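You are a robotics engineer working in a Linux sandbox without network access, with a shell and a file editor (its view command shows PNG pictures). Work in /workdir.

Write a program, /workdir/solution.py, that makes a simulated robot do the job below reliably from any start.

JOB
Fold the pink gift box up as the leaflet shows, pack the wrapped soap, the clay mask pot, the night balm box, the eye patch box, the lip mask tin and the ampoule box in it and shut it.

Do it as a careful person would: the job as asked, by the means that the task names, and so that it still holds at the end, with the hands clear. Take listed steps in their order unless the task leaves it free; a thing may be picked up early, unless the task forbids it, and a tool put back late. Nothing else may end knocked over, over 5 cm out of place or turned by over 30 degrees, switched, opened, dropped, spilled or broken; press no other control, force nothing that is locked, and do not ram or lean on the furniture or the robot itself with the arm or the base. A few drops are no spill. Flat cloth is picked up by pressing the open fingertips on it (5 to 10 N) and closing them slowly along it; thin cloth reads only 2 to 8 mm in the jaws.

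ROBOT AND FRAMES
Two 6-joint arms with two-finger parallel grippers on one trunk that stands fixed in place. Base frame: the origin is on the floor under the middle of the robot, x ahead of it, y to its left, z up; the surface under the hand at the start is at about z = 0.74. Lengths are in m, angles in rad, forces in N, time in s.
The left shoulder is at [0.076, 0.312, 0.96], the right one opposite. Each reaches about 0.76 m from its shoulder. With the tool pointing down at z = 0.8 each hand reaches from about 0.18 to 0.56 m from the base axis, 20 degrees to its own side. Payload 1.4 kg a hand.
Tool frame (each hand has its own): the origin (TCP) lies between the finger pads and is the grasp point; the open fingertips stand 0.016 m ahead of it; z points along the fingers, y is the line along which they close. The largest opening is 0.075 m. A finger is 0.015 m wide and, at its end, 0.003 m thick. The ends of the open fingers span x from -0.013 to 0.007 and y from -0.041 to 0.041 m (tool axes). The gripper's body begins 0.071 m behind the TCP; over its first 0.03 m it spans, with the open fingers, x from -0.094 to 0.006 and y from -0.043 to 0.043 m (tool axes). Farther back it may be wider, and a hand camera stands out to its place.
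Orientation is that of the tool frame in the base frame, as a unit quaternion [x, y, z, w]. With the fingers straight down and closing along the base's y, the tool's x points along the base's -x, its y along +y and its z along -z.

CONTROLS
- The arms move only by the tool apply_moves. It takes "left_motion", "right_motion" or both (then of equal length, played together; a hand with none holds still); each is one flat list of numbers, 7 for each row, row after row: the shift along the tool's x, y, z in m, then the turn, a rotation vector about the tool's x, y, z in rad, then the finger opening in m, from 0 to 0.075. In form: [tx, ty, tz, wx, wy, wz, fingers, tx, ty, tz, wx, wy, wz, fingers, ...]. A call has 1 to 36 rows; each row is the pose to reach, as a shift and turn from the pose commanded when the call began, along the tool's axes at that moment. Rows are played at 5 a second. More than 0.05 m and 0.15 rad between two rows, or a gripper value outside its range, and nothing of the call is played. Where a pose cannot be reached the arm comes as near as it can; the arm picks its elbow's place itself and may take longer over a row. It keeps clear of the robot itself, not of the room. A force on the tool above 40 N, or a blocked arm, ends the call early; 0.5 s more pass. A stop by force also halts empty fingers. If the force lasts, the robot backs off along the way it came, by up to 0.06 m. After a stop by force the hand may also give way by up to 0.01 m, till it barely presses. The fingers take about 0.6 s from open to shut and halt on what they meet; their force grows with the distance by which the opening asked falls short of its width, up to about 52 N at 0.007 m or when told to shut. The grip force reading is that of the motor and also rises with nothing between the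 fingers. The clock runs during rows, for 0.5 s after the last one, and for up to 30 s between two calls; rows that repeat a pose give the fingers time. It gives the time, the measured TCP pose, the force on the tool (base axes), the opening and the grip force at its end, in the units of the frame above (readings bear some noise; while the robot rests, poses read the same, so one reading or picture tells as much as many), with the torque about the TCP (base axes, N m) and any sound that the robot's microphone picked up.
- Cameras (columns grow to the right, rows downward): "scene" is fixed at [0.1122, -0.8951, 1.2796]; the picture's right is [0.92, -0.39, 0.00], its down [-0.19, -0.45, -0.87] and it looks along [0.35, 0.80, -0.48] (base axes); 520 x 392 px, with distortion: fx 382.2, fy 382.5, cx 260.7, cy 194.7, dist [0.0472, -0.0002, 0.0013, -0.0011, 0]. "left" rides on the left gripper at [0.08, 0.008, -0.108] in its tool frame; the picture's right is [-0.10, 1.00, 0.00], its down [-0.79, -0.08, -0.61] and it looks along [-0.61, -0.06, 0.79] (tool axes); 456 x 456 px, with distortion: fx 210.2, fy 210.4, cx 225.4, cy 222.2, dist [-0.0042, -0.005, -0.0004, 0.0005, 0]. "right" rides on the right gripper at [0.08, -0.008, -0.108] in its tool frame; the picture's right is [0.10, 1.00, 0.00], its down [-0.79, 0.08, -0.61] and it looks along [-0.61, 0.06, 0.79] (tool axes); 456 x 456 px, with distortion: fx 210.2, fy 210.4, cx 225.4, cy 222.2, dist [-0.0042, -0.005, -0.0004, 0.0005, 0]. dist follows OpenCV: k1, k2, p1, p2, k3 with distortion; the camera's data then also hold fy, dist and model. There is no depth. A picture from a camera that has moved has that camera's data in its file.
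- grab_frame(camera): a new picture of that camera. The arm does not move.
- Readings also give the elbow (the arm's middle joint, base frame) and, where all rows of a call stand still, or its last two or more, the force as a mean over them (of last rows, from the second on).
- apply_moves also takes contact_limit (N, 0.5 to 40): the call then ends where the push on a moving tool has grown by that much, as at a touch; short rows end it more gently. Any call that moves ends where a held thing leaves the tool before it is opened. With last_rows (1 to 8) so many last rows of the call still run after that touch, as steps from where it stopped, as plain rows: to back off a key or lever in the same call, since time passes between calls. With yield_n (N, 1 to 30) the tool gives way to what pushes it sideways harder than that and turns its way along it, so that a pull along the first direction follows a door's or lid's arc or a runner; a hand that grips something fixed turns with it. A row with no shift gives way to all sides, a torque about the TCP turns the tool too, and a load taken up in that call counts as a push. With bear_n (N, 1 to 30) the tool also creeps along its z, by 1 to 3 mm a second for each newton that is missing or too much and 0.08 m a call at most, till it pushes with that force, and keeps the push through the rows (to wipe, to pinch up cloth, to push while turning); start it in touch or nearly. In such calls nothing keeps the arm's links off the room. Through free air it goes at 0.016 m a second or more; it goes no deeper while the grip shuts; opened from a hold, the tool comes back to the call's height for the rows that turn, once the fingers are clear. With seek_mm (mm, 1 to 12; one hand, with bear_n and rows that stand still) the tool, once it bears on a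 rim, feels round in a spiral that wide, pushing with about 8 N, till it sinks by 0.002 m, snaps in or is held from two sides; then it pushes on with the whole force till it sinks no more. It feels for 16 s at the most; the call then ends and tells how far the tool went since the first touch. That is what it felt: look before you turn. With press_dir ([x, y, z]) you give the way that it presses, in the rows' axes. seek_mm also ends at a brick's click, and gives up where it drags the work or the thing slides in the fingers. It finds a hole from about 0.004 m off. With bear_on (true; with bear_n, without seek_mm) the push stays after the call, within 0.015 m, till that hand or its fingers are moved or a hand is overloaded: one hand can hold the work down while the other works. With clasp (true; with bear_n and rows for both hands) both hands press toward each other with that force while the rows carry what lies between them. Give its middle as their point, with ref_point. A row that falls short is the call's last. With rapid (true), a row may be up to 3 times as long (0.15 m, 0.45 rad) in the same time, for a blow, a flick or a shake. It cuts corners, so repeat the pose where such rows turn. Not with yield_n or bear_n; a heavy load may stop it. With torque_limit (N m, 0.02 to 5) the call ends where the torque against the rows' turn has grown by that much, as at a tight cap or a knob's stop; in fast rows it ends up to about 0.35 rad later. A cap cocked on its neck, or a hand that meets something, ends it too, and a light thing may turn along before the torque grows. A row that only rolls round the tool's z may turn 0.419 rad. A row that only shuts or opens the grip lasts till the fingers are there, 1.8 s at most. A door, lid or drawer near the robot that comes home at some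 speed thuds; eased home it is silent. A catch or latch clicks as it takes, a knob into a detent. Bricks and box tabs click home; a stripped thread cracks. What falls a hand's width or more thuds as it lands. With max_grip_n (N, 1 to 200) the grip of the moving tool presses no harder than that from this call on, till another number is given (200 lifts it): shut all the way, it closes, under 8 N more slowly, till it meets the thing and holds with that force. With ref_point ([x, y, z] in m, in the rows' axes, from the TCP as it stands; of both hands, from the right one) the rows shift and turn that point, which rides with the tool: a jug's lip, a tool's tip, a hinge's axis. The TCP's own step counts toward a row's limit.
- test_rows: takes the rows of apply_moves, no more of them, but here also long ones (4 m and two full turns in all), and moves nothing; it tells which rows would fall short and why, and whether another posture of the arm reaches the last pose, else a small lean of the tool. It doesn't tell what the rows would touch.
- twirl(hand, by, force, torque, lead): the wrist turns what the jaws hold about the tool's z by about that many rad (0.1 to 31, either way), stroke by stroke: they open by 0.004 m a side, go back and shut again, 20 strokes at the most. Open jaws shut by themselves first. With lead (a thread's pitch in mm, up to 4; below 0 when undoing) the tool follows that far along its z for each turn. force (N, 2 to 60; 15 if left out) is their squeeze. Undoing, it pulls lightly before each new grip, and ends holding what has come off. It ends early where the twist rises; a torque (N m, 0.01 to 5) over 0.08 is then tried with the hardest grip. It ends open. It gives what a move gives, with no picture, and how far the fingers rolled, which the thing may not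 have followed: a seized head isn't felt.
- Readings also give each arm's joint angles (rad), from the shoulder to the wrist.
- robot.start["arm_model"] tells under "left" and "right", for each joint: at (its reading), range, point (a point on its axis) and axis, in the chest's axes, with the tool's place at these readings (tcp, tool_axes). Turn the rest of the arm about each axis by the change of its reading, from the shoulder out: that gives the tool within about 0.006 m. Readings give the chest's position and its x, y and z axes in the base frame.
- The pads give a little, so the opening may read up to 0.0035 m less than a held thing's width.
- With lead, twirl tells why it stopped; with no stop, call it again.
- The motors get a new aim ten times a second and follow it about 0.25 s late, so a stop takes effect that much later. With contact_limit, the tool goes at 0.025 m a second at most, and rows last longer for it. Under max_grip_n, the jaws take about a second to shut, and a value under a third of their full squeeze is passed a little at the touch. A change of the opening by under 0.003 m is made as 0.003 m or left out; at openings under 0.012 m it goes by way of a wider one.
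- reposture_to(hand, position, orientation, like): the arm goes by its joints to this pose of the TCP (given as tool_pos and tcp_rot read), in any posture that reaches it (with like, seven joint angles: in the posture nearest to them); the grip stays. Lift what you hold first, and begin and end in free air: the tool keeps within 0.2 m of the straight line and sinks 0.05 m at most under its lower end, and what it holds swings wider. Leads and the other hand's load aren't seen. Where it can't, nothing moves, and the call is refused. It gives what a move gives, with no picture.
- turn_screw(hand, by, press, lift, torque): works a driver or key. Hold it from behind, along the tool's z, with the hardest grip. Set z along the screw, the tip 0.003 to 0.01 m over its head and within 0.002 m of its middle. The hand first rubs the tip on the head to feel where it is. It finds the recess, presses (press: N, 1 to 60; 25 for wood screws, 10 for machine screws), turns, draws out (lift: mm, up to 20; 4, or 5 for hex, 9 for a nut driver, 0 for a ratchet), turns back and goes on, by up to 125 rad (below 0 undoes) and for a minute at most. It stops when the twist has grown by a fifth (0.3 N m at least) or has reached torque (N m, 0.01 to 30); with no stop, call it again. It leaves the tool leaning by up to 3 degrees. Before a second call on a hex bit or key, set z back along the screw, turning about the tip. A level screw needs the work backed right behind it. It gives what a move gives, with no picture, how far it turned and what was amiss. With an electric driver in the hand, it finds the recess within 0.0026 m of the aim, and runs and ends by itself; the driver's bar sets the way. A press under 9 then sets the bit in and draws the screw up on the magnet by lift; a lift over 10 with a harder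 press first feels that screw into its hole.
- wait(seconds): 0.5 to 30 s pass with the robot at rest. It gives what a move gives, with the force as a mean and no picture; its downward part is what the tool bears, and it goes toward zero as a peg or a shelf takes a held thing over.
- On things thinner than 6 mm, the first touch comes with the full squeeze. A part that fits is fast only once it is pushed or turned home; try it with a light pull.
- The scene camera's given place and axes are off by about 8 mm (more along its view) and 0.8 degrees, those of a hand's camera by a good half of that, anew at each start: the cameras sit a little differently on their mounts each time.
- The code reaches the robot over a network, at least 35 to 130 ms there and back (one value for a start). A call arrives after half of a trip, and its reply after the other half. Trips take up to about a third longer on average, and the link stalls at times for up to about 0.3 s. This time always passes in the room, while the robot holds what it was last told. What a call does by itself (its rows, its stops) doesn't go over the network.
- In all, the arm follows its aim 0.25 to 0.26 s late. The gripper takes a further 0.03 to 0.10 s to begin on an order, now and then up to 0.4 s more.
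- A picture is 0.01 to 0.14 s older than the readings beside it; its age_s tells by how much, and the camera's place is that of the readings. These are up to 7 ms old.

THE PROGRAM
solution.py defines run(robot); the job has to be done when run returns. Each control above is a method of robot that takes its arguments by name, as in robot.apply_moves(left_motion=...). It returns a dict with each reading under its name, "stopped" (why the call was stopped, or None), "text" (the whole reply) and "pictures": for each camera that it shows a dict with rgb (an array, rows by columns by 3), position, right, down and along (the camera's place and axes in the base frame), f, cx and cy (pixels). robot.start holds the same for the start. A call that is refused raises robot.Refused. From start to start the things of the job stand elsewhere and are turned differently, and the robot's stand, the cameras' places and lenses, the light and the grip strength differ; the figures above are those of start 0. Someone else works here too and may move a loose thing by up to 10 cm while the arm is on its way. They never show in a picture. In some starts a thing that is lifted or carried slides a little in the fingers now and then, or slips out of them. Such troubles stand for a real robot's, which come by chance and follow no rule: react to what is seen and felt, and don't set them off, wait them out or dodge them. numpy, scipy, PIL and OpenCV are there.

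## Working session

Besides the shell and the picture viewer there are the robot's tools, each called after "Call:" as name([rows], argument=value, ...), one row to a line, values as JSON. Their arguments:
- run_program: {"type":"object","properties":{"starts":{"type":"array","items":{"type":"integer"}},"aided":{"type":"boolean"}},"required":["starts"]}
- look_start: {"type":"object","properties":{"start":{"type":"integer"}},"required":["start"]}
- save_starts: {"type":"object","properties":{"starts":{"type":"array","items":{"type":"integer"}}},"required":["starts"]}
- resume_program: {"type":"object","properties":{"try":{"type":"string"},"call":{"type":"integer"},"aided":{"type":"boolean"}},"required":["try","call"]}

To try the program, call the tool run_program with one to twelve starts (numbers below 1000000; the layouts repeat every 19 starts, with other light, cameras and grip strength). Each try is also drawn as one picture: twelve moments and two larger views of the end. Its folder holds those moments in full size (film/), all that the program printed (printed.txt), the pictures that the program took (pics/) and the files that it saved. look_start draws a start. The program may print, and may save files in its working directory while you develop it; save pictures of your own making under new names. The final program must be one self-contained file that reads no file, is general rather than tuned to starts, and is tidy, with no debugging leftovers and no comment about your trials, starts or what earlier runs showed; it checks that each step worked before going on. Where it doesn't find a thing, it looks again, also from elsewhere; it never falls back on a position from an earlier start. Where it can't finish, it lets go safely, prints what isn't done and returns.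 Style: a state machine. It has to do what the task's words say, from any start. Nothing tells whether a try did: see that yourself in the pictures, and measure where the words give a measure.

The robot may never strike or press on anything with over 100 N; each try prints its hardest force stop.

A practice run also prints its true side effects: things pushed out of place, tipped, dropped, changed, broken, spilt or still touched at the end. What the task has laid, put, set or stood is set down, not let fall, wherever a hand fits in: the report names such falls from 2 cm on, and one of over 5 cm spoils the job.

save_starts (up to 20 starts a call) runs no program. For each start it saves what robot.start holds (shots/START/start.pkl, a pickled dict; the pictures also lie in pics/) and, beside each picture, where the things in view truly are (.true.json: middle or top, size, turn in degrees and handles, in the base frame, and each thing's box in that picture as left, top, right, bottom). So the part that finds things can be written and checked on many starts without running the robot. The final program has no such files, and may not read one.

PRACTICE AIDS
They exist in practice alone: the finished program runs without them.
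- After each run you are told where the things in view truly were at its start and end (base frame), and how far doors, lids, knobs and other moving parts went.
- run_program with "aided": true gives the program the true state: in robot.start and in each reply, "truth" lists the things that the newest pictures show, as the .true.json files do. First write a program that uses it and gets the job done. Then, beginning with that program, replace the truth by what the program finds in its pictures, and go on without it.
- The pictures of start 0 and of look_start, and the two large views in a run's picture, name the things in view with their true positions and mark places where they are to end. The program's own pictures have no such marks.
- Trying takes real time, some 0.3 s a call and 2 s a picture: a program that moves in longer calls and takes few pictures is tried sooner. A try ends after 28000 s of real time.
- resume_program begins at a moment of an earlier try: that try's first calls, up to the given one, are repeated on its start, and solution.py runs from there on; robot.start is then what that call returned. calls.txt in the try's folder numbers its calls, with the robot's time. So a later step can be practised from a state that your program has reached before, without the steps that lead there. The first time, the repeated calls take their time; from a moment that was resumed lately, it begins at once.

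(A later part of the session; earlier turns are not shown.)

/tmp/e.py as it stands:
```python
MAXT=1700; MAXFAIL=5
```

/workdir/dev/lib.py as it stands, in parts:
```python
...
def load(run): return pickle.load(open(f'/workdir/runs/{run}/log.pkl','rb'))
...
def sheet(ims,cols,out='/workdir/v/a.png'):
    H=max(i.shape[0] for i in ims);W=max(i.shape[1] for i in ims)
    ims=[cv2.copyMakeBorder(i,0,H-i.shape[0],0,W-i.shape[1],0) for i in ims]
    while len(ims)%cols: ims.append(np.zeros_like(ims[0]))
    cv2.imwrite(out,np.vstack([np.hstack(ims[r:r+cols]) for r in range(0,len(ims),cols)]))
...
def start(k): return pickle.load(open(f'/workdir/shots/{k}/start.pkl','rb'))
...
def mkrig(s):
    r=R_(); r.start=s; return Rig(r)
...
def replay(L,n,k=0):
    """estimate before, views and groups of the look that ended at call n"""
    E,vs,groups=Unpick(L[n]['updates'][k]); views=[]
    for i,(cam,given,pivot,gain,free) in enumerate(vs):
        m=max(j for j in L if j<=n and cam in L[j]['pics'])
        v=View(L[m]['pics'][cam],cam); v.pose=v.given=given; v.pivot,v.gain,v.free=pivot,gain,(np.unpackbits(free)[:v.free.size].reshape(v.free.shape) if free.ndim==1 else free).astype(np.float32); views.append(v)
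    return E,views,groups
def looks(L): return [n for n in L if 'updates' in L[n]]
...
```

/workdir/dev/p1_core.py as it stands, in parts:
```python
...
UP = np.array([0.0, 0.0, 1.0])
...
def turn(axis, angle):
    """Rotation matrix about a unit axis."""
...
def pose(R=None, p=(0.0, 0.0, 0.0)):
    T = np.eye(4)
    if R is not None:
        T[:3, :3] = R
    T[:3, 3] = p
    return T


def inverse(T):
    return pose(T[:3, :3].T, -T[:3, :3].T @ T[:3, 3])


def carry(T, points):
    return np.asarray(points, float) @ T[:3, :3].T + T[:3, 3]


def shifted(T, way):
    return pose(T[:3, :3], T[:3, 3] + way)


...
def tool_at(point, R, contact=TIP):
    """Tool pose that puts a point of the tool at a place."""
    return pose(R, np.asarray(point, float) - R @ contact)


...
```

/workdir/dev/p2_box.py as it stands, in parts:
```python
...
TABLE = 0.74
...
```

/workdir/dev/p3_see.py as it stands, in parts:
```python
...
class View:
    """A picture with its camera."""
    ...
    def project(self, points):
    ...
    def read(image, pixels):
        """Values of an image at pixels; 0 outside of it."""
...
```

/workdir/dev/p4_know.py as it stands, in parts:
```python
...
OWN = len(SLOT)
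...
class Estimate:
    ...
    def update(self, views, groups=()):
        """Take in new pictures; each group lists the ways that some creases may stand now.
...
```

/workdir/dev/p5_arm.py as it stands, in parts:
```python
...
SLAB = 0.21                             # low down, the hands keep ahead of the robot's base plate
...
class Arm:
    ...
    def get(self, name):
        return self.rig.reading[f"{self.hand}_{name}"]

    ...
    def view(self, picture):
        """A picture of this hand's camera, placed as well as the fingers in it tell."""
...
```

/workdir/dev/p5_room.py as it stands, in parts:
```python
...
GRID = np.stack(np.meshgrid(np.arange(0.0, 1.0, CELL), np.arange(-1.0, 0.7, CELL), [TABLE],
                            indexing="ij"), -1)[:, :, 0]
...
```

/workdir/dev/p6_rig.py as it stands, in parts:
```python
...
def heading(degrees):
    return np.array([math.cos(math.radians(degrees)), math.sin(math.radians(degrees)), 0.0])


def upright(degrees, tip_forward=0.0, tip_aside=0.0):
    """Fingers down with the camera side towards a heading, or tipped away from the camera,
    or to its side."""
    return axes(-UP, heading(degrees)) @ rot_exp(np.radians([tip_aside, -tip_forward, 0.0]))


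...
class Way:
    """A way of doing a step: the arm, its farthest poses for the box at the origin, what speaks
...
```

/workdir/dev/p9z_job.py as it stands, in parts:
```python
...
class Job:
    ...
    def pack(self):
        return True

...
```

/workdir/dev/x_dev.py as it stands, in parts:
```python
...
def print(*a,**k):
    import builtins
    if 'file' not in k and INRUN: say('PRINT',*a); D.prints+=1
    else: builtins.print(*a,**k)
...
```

View /workdir/v/a.png

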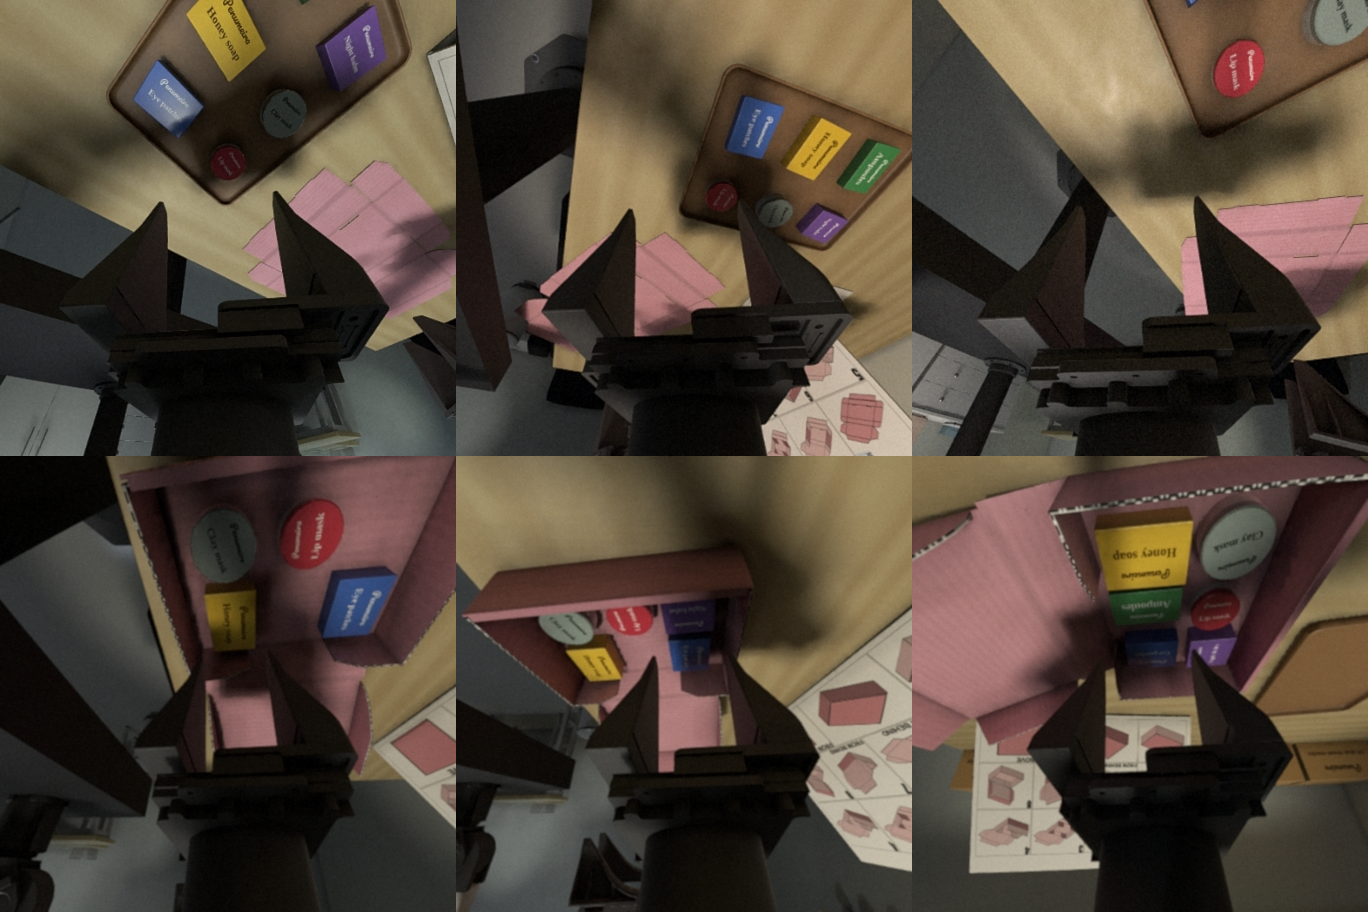

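```bash
cd /workdir; python3 - <<'E'
exec(open('/workdir/dev/lib.py').read())
ITEMS=['wrapped soap','clay mask pot','night balm box','eye patch box','lip mask tin','ampoule box']
f=glob.glob('/workdir/shots/0/pics/*left.true.json')[0]; d=json.load(open(f)); d=d if isinstance(d,list) else d.get('things',d); print([t for t in d if t['name']=='wrapped soap'])
S={n:[] for n in ITEMS}; crops=[]
for k in range(19):
    s=start(k)
    for cam in ('left','scene'):
        v=View(s['pictures'][cam]); f=glob.glob(f'/workdir/shots/{k}/pics/*{cam}.true.json')[0]; d=json.load(open(f)); d=d if isinstance(d,list) else d.get('things',d)
        for t in d:
            if t['name'] in ITEMS:
                b=[x for kk,x in t.items() if 'box' in kk or 'pic' in kk][0]; l,tp,r,bt=b; w,h=r-l,bt-tp
                if l<1 or tp<1 or w<8: continue
                reg=(slice(int(tp+0.2*h),int(tp+0.6*h)+1),slice(int(l+0.3*w),int(r-0.3*w)+1))
                S[t['name']].append((cam=='left',*np.median(v.tint[reg].reshape(-1,2),0),np.median(v.light[reg])))
                if cam=='left' and t['name'] in('clay mask pot','lip mask tin') : crops.append(cv2.resize(v.rgb[max(0,int(tp)-8):int(bt)+8,max(0,int(l)-8):int(r)+8,::-1],(110,110),interpolation=cv2.INTER_CUBIC))
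for n,a in S.items():
    a=np.array(a)
    for c in (1,0):
        b=a[a[:,0]==c,1:]
        if len(b): print(n,'left' if c else 'scene',len(b),np.percentile(b,[5,50,95],axis=0).T.round(2).tolist())
sheet(crops[:24],12)
E
```

```text
[{'name': 'wrapped soap', 'centre': [0.517, 0.177, 0.755], 'size': [0.06, 0.042, 0.022], 'yaw': -103.0, 'tilt': 0, 'foot_top_z': [0.744, 0.766], 'box': [85, 243, 116, 261]}]Traceback (most recent call last):
  File "<stdin>", line 11, in <module>
IndexError: list index out of range
```

View /workdir/v/a.png

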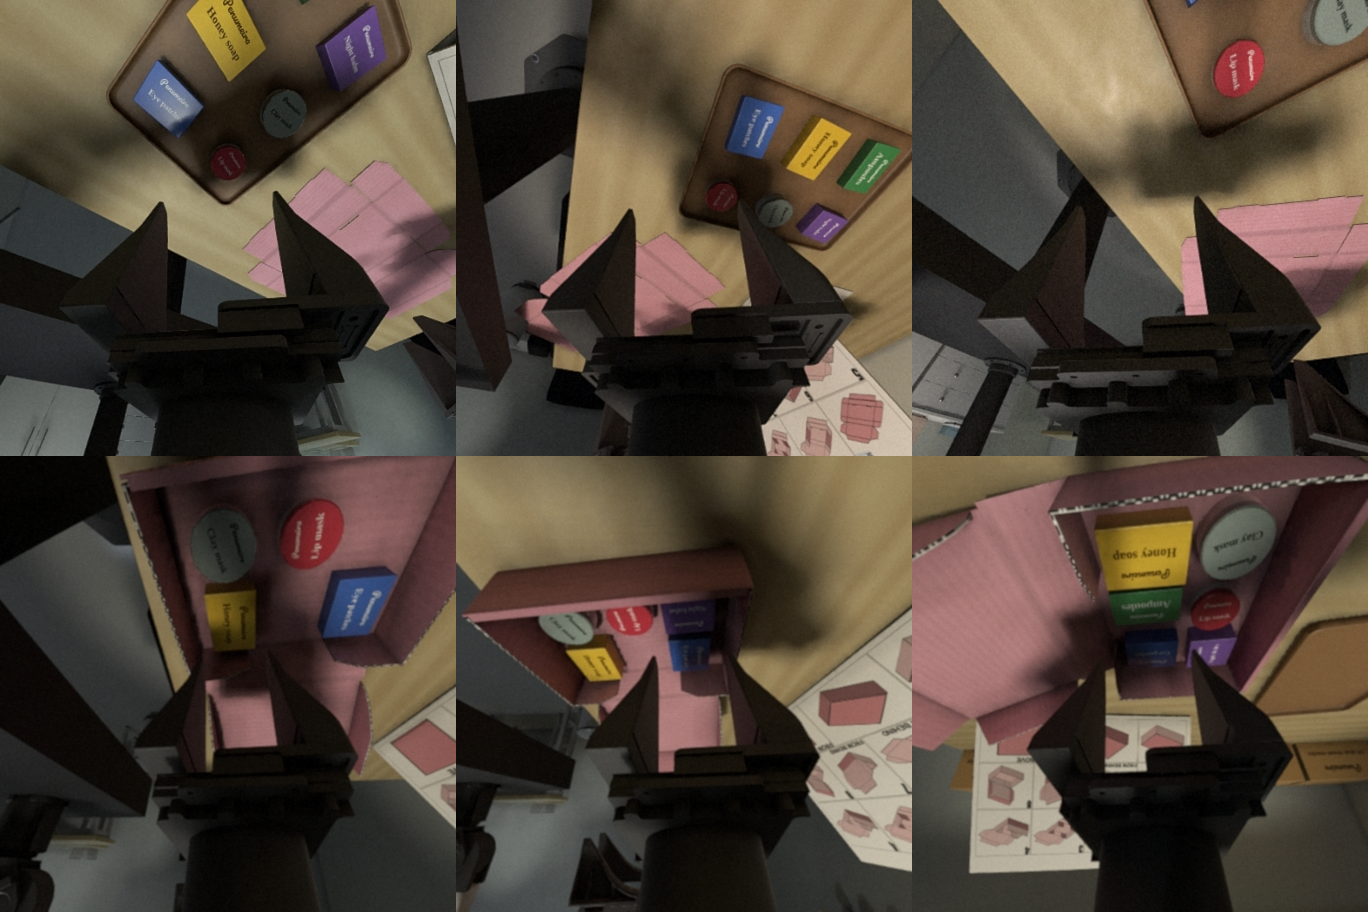

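```bash
cd /workdir; cat > /tmp/mk.py <<'E'
exec(open('/workdir/dev/lib.py').read())
ITEMS=['wrapped soap','clay mask pot','night balm box','eye patch box','lip mask tin','ampoule box']
out=[]
for run in [f'072_start{k}' for k in (0,1,3,4,6,7,8)]:
    L=load(run); c={'left':0,'right':0,'scene':0}
    for n in looks(L)[1::2]:
        E,views,groups=replay(L,n)
        if not E.update(views,groups): continue
        T=L[n]['T']; tr={k:T[k] for k in ITEMS if k in T}
        if len(tr)<6: continue
        for v in views:
            px=v.project([t['centre'] for t in tr.values()]); vis=(v.read(v.free,px)>0.99)
            if vis.sum()>=3 and c[v.camera]<(2 if v.camera=='scene' else 5):
                c[v.camera]+=1; m=max(j for j in L if j<=n and v.camera in L[j]['pics'])
                out.append(dict(run=run,n=n,cam=v.camera,pic=L[m]['pics'][v.camera],pose=v.pose,free=np.packbits(v.free>0),truth=tr,box=E.mean[:OWN].copy()))
    print(run,c,flush=True)
pickle.dump(out,open('/tmp/items.pkl','wb'))
E
timeout 560 python3 /tmp/mk.py; python3 - <<'E'
exec(open('/workdir/dev/lib.py').read())
ITEMS=['wrapped soap','clay mask pot','night balm box','eye patch box','lip mask tin','ampoule box']
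S={n:[] for n in ITEMS}
for k in range(19):
    s=start(k)
    for cam in ('left','scene'):
        v=View(s['pictures'][cam]); f=glob.glob(f'/workdir/shots/{k}/pics/*{cam}.true.json')[0]; d=json.load(open(f)); d=d if isinstance(d,list) else d.get('things',d)
        for t in d:
            if t['name'] in ITEMS and 'box' in t:
                l,tp,r,bt=t['box']; w,h=r-l,bt-tp
                if l<1 or tp<1 or w<8: continue
                reg=(slice(int(tp+0.2*h),int(tp+0.6*h)+1),slice(int(l+0.3*w),int(r-0.3*w)+1))
                S[t['name']].append((cam=='left',*np.median(v.tint[reg].reshape(-1,2),0),np.median(v.light[reg])))
for n,a in S.items():
    a=np.array(a)
    for c in (1,0):
        b=a[a[:,0]==c,1:]
        if len(b): print(n,'left' if c else 'scene',len(b),np.percentile(b,[5,50,95],axis=0).T.round(2).tolist())
E
```

```text
072_start0 {'left': 1, 'right': 5, 'scene': 2}
072_start1 {'left': 0, 'right': 4, 'scene': 2}
072_start3 {'left': 3, 'right': 3, 'scene': 2}
072_start4 {'left': 1, 'right': 5, 'scene': 2}
072_start6 {'left': 2, 'right': 2, 'scene': 2}
072_start7 {'left': 3, 'right': 4, 'scene': 2}
072_start8 {'left': 0, 'right': 2, 'scene': 2}
wrapped soap left 15 [[0.17, 0.21, 0.24], [-1.19, -1.11, -0.99], [3.85, 4.54, 4.75]]
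wrapped soap scene 19 [[0.17, 0.21, 0.23], [-1.06, -1.0, -0.92], [4.13, 4.66, 4.76]]
clay mask pot left 18 [[-0.07, -0.04, 0.02], [-0.14, -0.1, -0.08], [4.43, 4.57, 4.77]]
clay mask pot scene 19 [[-0.07, -0.03, 0.0], [-0.16, -0.1, -0.06], [4.36, 4.71, 4.79]]
night balm box left 14 [[0.26, 0.31, 0.35], [0.37, 0.45, 0.48], [3.81, 4.42, 4.62]]
night balm box scene 19 [[0.25, 0.29, 0.33], [0.36, 0.43, 0.47], [4.26, 4.56, 4.67]]
eye patch box left 19 [[-0.33, -0.3, -0.23], [0.41, 0.46, 0.5], [3.68, 4.55, 4.71]]
eye patch box scene 19 [[-0.3, -0.23, -0.17], [0.32, 0.38, 0.44], [3.81, 4.64, 4.74]]
lip mask tin left 17 [[0.86, 0.93, 0.99], [0.03, 0.06, 0.08], [4.26, 4.4, 4.57]]
lip mask tin scene 19 [[0.7, 0.81, 0.89], [-0.04, 0.02, 0.07], [4.11, 4.48, 4.58]]
ampoule box left 8 [[-0.52, -0.48, -0.43], [-0.55, -0.51, -0.47], [3.69, 4.21, 4.51]]
ampoule box scene 19 [[-0.43, -0.36, -0.32], [-0.47, -0.39, -0.36], [4.29, 4.54, 4.63]]
```

```bash
cd /workdir; python3 - <<'E'
exec(open('/workdir/dev/lib.py').read())
DS=pickle.load(open('/tmp/items.pkl','rb'))
im=np.full((620,1300,3),255,np.uint8); col={'wrapped soap':(0,200,255),'clay mask pot':(120,140,90),'night balm box':(200,0,140),'eye patch box':(255,80,0),'lip mask tin':(0,0,255),'ampoule box':(0,170,0)}
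def plot(t,c,ox,r=1):
    for a,b in t: cv2.circle(im,(int(ox+(a+0.9)*280),int((0.8-b)*250)),r,c,-1)
rng=np.random.default_rng(0)
for d in DS:
    v=View(d['pic'],d['cam']); v.pose=d['pose']; v.free=np.unpackbits(d['free'])[:v.free.size].reshape(v.free.shape).astype(np.float32); ox=650*(d['cam']=='scene')
    c=np.mean([t['centre'] for t in d['truth'].values()],0); pts=c*[1,1,0]+[0,0,0.742]+rng.uniform(-1,1,(250,3))*[0.2,0.2,0]
    pts=pts[np.min([np.linalg.norm(pts[:,:2]-t['centre'][:2],axis=1) for t in d['truth'].values()],0)>0.06]
    px=v.project(pts); px=px[(v.read(v.free,px)>0.99)&(v.read(v.light,px)>2.8)]; plot(v.read(v.tint,px),(150,150,150),ox,0)
for d in DS:
    v=View(d['pic'],d['cam']); v.pose=d['pose']; v.free=np.unpackbits(d['free'])[:v.free.size].reshape(v.free.shape).astype(np.float32); ox=650*(d['cam']=='scene')
    for n,t in d['truth'].items():
        pts=np.array(t['centre'])+[0,0,t['size'][2]/2]+rng.uniform(-1,1,(25,3))*[0.012,0.012,0]
        px=v.project(pts); px=px[v.read(v.free,px)>0.99]; plot(v.read(v.tint,px),col[n],ox,1)
for ox in (0,650):
    for g in np.arange(-0.5,1.1,0.5): cv2.line(im,(int(ox+(g+0.9)*280),0),(int(ox+(g+0.9)*280),620),(200,200,200))
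    for g in np.arange(-1.5,0.6,0.5): cv2.line(im,(ox,int((0.8-g)*250)),(ox+640,int((0.8-g)*250)),(200,200,200))
cv2.imwrite('/workdir/v/a.png',im)
E
```

```text
(no output)
```

View /workdir/v/a.png

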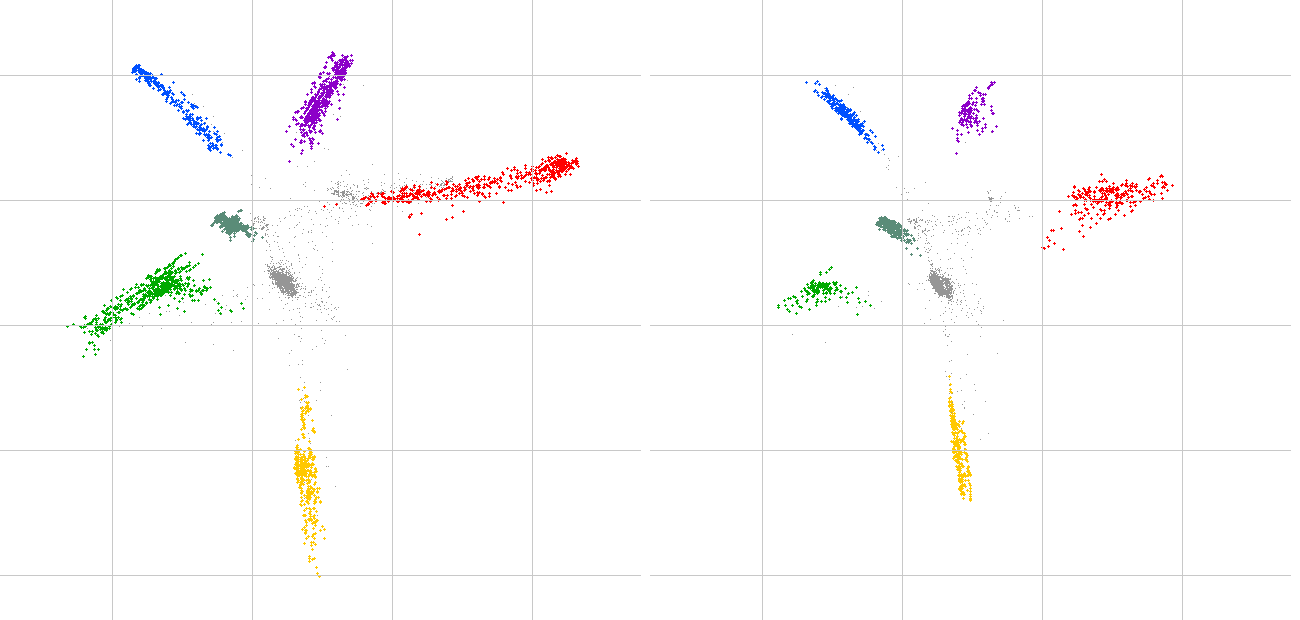

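```bash
cd /workdir; cp dev/p9_pack.py /tmp/p9_old.py; cat > dev/p9_pack.py <<'E'


# ---------------------------------------------------------------- packing

PINCH = np.array([-0.001, 0.0, 0.009])  # where the pads hold a thing, tool frame
CARRY = 0.075                           # height at which things are carried
FLOOR = TABLE + 0.002                   # things stand about that high: table, card or tray
GROUNDS = [(0.12, -0.33), (0.27, -0.43), (0.38, 0.03)]      # tints of the table, tray and card
GOODS = (("lip mask tin", (42, 42, 18), (0.95, 0.08), (0, 31)),     # size, tint, place in the box
         ("eye patch box", (56, 44, 20), (-0.32, 0.45), (54, -31)),
         ("clay mask pot", (46, 46, 22), (-0.06, -0.09), (-55, 31)),
         ("wrapped soap", (60, 42, 22), (0.21, -1.05), (-54, -31)),
         ("night balm box", (46, 46, 22), (0.28, 0.45), (55, 31)),
         ("ampoule box", (60, 34, 18), (-0.45, -0.45), (0, -31)))


class Item:
    """A thing to pack. Its poses are those of the middle of its bottom."""

    def __init__(self, rig, name, size, tint, slot):
        self.rig, self.name, self.size, self.tint = rig, name, np.array(size) / 1000, tint
        self.slot = pose(turn(UP, math.pi / 2), [slot[0] / 1000, slot[1] / 1000, FLOOR])
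        self.is_round = name.endswith(("tin", "pot"))
        self.period = 15 if self.is_round else 90 if size[0] == size[1] else 180    # of its looks
        self.spot = self.seat = None        # where it was last seen: outside, or in the box
        corners = np.array([[1, 1, 0], [-1, 1, 0], [-1, -1, 0], [1, -1, 0]])
        ring = ([heading(a) for a in range(0, 360, 12)] if self.is_round
                else np.linspace(corners, np.roll(corners, 1, 0), 10).reshape(-1, 3))
        self.rim = (np.array(ring) / 2 + UP) * self.size
        self.skin = np.vstack([self.rim, self.rim * [1, 1, 0.65 * self.is_round]])  # the tinted part

    @property
    def place(self):
        return self.spot if self.seat is None else self.rig.place @ self.seat

    @place.setter
    def place(self, T):
        seat = None if T is None else inverse(self.rig.place) @ T
        inside = T is not None and (np.abs(seat[:2, 3]) < [0.085, 0.062]).all()
        self.spot, self.seat = (None, seat) if inside else (T, None)

    def votes(self, view):
        """For each pixel, from 1 where it has this thing's tint to -1 where it has another."""
        off = {tint: np.hypot(*np.moveaxis(view.tint - np.float32(tint), -1, 0))
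               for tint in GROUNDS + [tint for _, _, tint, _ in GOODS]}
        own = off.pop(self.tint)
        votes = np.clip((np.min([*off.values()], 0) - own) / 0.12, -1, 1)
        return np.where((view.light < 3.4) & (np.hypot(*self.tint) < 0.2), -1, votes) * view.free

    def sight(self, view, near=None):
        """Where a picture shows it, or None."""
        votes = self.votes(view)
        flat = view.read(votes + 1, view.project(GRID + self.size[2] * UP)) - 1
        score = 2 * cv2.blur(flat, (7, 7)) - cv2.blur(flat, (17, 17)) - 9 * (GRID[..., 0] < SLAB)
        if near is not None:
            score -= 2 * np.linalg.norm(GRID - near[:3, 3], axis=-1)
        first = GRID[np.unravel_index(np.argmax(score), score.shape)]

        def stand(state):
            return pose(turn(UP, state[2]), [*state[:2], FLOOR])

        def inside(image, state, grown=1.0):
            outline = cv2.convexHull(np.int32(8 * np.clip(view.project(carry(
                stand(state), self.skin * [grown, grown, 1])), -200, 700)))
            mask = cv2.fillConvexPoly(np.zeros(image.shape, np.uint8), outline, 1, shift=3)
            area = cv2.contourArea(outline) / 64 + 1
            return cv2.mean(image, mask)[0] * cv2.countNonZero(mask), area
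        state = max((np.r_[first[:2], yaw] for yaw in np.radians(np.arange(0, self.period, 15))),
                    key=lambda state: inside(votes, state)[0])
        moves = np.array([[0, 0, 0], [1, 0, 0], [0, 1, 0], [0, 0, 30 * (not self.is_round)]])
        for step in (0.004, 0.004, 0.004, 0.002, 0.002, 0.002, 0.001, 0.001, 0.0005, 0.0005):
            state = max(state + step * np.vstack([moves, -moves[1:]]),
                        key=lambda state: inside(votes, state)[0])
        (match, area), (shown, _) = inside(votes, state), inside(view.free, state)
        if shown > 0.6 * area and match > 0.4 * shown and inside(votes, state, 1.35)[0] < match:
            return stand(state)

    def grips(self):
        """The ways to take it from above; far off, the hand leans and takes its near end. Grips
        of one kind hold it alike."""
        found = []
        for degrees in range(0, 360, min(self.period, 90)):
            for pitch, near in ((0, 0), (10, 0), (20, 0), (30, 0), (37, 0), (40, 0.01), (43, 0.014)):
                if not (near and self.is_round):
                    width = self.size[int(degrees % 180 == 0)]
                    T = tool_at(near * heading(degrees) + (0.014 + 0.0001 * pitch) * UP,
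                                upright(degrees, pitch), PINCH)
                    over = shifted(T, (CARRY - 0.005) * UP + 0.0005 * pitch * heading(degrees))
                    found += [Way(arm, [T, over], 0.05 * pitch + 50 * width, width=width,
                                  kind=(arm, pitch, degrees % self.period))
                              for arm in self.rig.arms.values()]
        return found

    def fits(self, T, points):
        """Whether it would stand clear of some points, at a place."""
        local = np.abs(carry(inverse(T), points)[:, :2]) - 0.002
        if self.is_round:
            return bool((np.linalg.norm(local + 0.002, axis=1) > self.size[0] / 2 + 0.002).all())
        return bool((local > self.size[:2] / 2).any(1).all())
E
python3 - <<'E'
exec(open('/workdir/dev/lib.py').read())
DS=pickle.load(open('/tmp/items.pkl','rb')); rig=mkrig(start(0)); items=[Item(rig,*g) for g in GOODS]; R={}; t0=time.time(); c=0
for d in DS:
    v=View(d['pic'],d['cam']); v.pose=d['pose']; v.free=np.unpackbits(d['free'])[:v.free.size].reshape(v.free.shape).astype(np.float32)
    for it in items:
        t=d['truth'][it.name]; px=v.project(np.array(t['centre'])+np.array([[0,0,0],[.02,.02,0],[-.02,.02,0],[.02,-.02,0],[-.02,-.02,0]])); vis=(v.read(v.free,px)>0.99).all()
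        T=it.sight(v); c+=1
        e=None if T is None else np.r_[(T[:2,3]-t['centre'][:2])*1000,(np.degrees(np.arctan2(T[1,0],T[0,0]))-t['yaw']+it.period/2)%it.period-it.period/2]
        R.setdefault((d['cam']=='scene',it.name),[]).append((vis,e,d['run'],d['n']))
print((time.time()-t0)/c)
for k,a in sorted(R.items()):
    e=np.array([x[1] for x in a if x[0] and x[1] is not None]); print(k,'vis',sum(x[0] for x in a),'found',len(e),'med',np.median(e,0).round(1),'abs90',np.percentile(abs(e),90,axis=0).round(1),'far',[(x[2][4:],x[3],bool(x[0]),x[1].round().tolist()) for x in a if x[1] is not None and np.hypot(*x[1][:2])>14],'miss',[(x[2][4:],x[3]) for x in a if x[0] and x[1] is None])
E
```

```text
0.02960899897984096
(False, 'ampoule box') vis 19 found 6 med [  0.5   4.3 -15.2] abs90 [11.5 12.3 30.4] far [('start3', 383, True, [12.0, 16.0, -4.0]), ('start7', 471, False, [20.0, -3.0, -69.0]), ('start7', 785, False, [20.0, -2.0, -72.0])] miss [('start0', 209), ('start0', 760), ('start0', 894), ('start0', 1059), ('start3', 403), ('start3', 698), ('start4', 6), ('start4', 497), ('start6', 755), ('start7', 397), ('start7', 657), ('start8', 81), ('start8', 416)]
(False, 'clay mask pot') vis 29 found 28 med [ 2.   1.8 -2. ] abs90 [8.  7.2 6. ] far [('start0', 388, False, [101.0, -473.0, -4.0]), ('start3', 698, True, [10.0, 10.0, -2.0])] miss [('start0', 1059)]
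(False, 'eye patch box') vis 7 found 5 med [ -0.5   2.  -21.2] abs90 [ 3.8  6.8 25.2] far [] miss [('start0', 1059), ('start4', 497)]
(False, 'lip mask tin') vis 14 found 13 med [2.  2.5 4. ] abs90 [4.8 6.  7. ] far [] miss [('start0', 1059)]
(False, 'night balm box') vis 20 found 10 med [ 6.2  1.3 -3.9] abs90 [18.2 11.6 35.6] far [('start3', 698, True, [18.0, 17.0, -2.0]), ('start6', 755, True, [20.0, 10.0, 9.0]), ('start7', 657, True, [13.0, 11.0, 19.0])] miss [('start0', 209), ('start0', 760), ('start0', 894), ('start0', 1059), ('start3', 383), ('start4', 6), ('start7', 471), ('start7', 785), ('start8', 81), ('start8', 416)]
(False, 'wrapped soap') vis 12 found 4 med [ -0.7   3.8 -22.2] abs90 [ 6.3 13.7 30. ] far [('start0', 894, True, [7.0, 13.0, -2.0]), ('start4', 426, False, [-4.0, -17.0, -17.0]), ('start8', 81, True, [3.0, 14.0, -14.0])] miss [('start0', 1059), ('start1', 224), ('start1', 252), ('start1', 342), ('start3', 403), ('start4', 205), ('start4', 497), ('start7', 420)]
(True, 'ampoule box') vis 5 found 1 med [  2.   15.  -18.1] abs90 [ 2.  15.  18.1] far [('start7', 6, True, [2.0, 15.0, -18.0])] miss [('start1', 78), ('start4', 24), ('start8', 6), ('start8', 36)]
(True, 'clay mask pot') vis 9 found 9 med [-1. -3.  1.] abs90 [4.2 5.6 5.2] far [('start1', 6, False, [139.0, -514.0, 1.0]), ('start3', 6, False, [150.0, -394.0, -2.0])] miss []
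numpy/_core/fromnumeric.py:3860: RuntimeWarning: Mean of empty slice.
  return _methods._mean(a, axis=axis, dtype=dtype,
numpy/_core/_methods.py:144: RuntimeWarning: invalid value encountered in scalar divide
  ret = ret.dtype.type(ret / rcount)
Traceback (most recent call last):
  File "<stdin>", line 12, in <module>
IndexError: index -1 is out of bounds for axis 0 with size 0
```

```bash
cd /workdir; ls dev; wc -l dev/p*.py; cat dev/p9_pack.py
```

```text
an1.py
an2.py
at.sh
base0.py
cl.py
e_scrape.py
ed.py
fitk.py
fitk2.py
fl.sh
keep_e065.py
keep_e069.py
keep_hoist.py
keep_shut.py
kin0.py
last.sh
lib.py
lid.sh
looks.sh
mont.py
old_claw.py
old_x_dev.txt
p1_core.py
p2_box.py
p3_see.py
p4_know.py
p5_arm.py
p5_room.py
p6_rig.py
p7_fold.py
p8_wall.py
p9_pack.py
p9z_job.py
rect.py
rl.py
seq.sh
show.py
sum.sh
t1.py
t10.py
t11.py
t12.py
t13.py
t14.py
t15.py
t16.py
t17.py
t18.py
t19.py
t2.py
t20.py
t3.py
t4.py
t5.py
t6.py
t7.py
t8.py
t9.py
tilt.py
top.py
tr.sh
x.sh
x_bot.py
x_dev.py
y.sh
   170 dev/p1_core.py
   143 dev/p2_box.py
   259 dev/p3_see.py
   187 dev/p4_know.py
   285 dev/p5_arm.py
   103 dev/p5_room.py
   375 dev/p6_rig.py
   317 dev/p7_fold.py
   409 dev/p8_wall.py
    99 dev/p9_pack.py
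   112 dev/p9z_job.py
  2459 total


# ---------------------------------------------------------------- packing

PINCH = np.array([-0.001, 0.0, 0.009])  # where the pads hold a thing, tool frame
CARRY = 0.075                           # height at which things are carried
FLOOR = TABLE + 0.002                   # things stand about that high: table, card or tray
GROUNDS = [(0.12, -0.33), (0.27, -0.43), (0.38, 0.03)]      # tints of the table, tray and card
GOODS = (("lip mask tin", (42, 42, 18), (0.95, 0.08), (0, 31)),     # size, tint, place in the box
         ("eye patch box", (56, 44, 20), (-0.32, 0.45), (54, -31)),
         ("clay mask pot", (46, 46, 22), (-0.06, -0.09), (-55, 31)),
         ("wrapped soap", (60, 42, 22), (0.21, -1.05), (-54, -31)),
         ("night balm box", (46, 46, 22), (0.28, 0.45), (55, 31)),
         ("ampoule box", (60, 34, 18), (-0.45, -0.45), (0, -31)))


class Item:
    """A thing to pack. Its poses are those of the middle of its bottom."""

    def __init__(self, rig, name, size, tint, slot):
        self.rig, self.name, self.size, self.tint = rig, name, np.array(size) / 1000, tint
        self.slot = pose(turn(UP, math.pi / 2), [slot[0] / 1000, slot[1] / 1000, FLOOR])
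        self.is_round = name.endswith(("tin", "pot"))
        self.period = 15 if self.is_round else 90 if size[0] == size[1] else 180    # of its looks
        self.spot = self.seat = None        # where it was last seen: outside, or in the box
        corners = np.array([[1, 1, 0], [-1, 1, 0], [-1, -1, 0], [1, -1, 0]])
        ring = ([heading(a) for a in range(0, 360, 12)] if self.is_round
                else np.linspace(corners, np.roll(corners, 1, 0), 10).reshape(-1, 3))
        self.rim = (np.array(ring) / 2 + UP) * self.size
        self.skin = np.vstack([self.rim, self.rim * [1, 1, 0.65 * self.is_round]])  # the tinted part

    @property
    def place(self):
        return self.spot if self.seat is None else self.rig.place @ self.seat

    @place.setter
    def place(self, T):
        seat = None if T is None else inverse(self.rig.place) @ T
        inside = T is not None and (np.abs(seat[:2, 3]) < [0.085, 0.062]).all()
        self.spot, self.seat = (None, seat) if inside else (T, None)

    def votes(self, view):
        """For each pixel, from 1 where it has this thing's tint to -1 where it has another."""
        off = {tint: np.hypot(*np.moveaxis(view.tint - np.float32(tint), -1, 0))
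               for tint in GROUNDS + [tint for _, _, tint, _ in GOODS]}
        own = off.pop(self.tint)
        votes = np.clip((np.min([*off.values()], 0) - own) / 0.12, -1, 1)
        return np.where((view.light < 3.4) & (np.hypot(*self.tint) < 0.2), -1, votes) * view.free

    def sight(self, view, near=None):
        """Where a picture shows it, or None."""
        votes = self.votes(view)
        flat = view.read(votes + 1, view.project(GRID + self.size[2] * UP)) - 1
        score = 2 * cv2.blur(flat, (7, 7)) - cv2.blur(flat, (17, 17)) - 9 * (GRID[..., 0] < SLAB)
        if near is not None:
            score -= 2 * np.linalg.norm(GRID - near[:3, 3], axis=-1)
        first = GRID[np.unravel_index(np.argmax(score), score.shape)]

        def stand(state):
            return pose(turn(UP, state[2]), [*state[:2], FLOOR])

        def inside(image, state, grown=1.0):
            outline = cv2.convexHull(np.int32(8 * np.clip(view.project(carry(
                stand(state), self.skin * [grown, grown, 1])), -200, 700)))
            mask = cv2.fillConvexPoly(np.zeros(image.shape, np.uint8), outline, 1, shift=3)
            area = cv2.contourArea(outline) / 64 + 1
            return cv2.mean(image, mask)[0] * cv2.countNonZero(mask), area
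        state = max((np.r_[first[:2], yaw] for yaw in np.radians(np.arange(0, self.period, 15))),
                    key=lambda state: inside(votes, state)[0])
        moves = np.array([[0, 0, 0], [1, 0, 0], [0, 1, 0], [0, 0, 30 * (not self.is_round)]])
        for step in (0.004, 0.004, 0.004, 0.002, 0.002, 0.002, 0.001, 0.001, 0.0005, 0.0005):
            state = max(state + step * np.vstack([moves, -moves[1:]]),
                        key=lambda state: inside(votes, state)[0])
        (match, area), (shown, _) = inside(votes, state), inside(view.free, state)
        if shown > 0.6 * area and match > 0.4 * shown and inside(votes, state, 1.35)[0] < match:
            return stand(state)

    def grips(self):
        """The ways to take it from above; far off, the hand leans and takes its near end. Grips
        of one kind hold it alike."""
        found = []
        for degrees in range(0, 360, min(self.period, 90)):
            for pitch, near in ((0, 0), (10, 0), (20, 0), (30, 0), (37, 0), (40, 0.01), (43, 0.014)):
                if not (near and self.is_round):
                    width = self.size[int(degrees % 180 == 0)]
                    T = tool_at(near * heading(degrees) + (0.014 + 0.0001 * pitch) * UP,
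                                upright(degrees, pitch), PINCH)
                    over = shifted(T, (CARRY - 0.005) * UP + 0.0005 * pitch * heading(degrees))
                    found += [Way(arm, [T, over], 0.05 * pitch + 50 * width, width=width,
                                  kind=(arm, pitch, degrees % self.period))
                              for arm in self.rig.arms.values()]
        return found

    def fits(self, T, points):
        """Whether it would stand clear of some points, at a place."""
        local = np.abs(carry(inverse(T), points)[:, :2]) - 0.002
        if self.is_round:
            return bool((np.linalg.norm(local + 0.002, axis=1) > self.size[0] / 2 + 0.002).all())
        return bool((local > self.size[:2] / 2).any(1).all())
```

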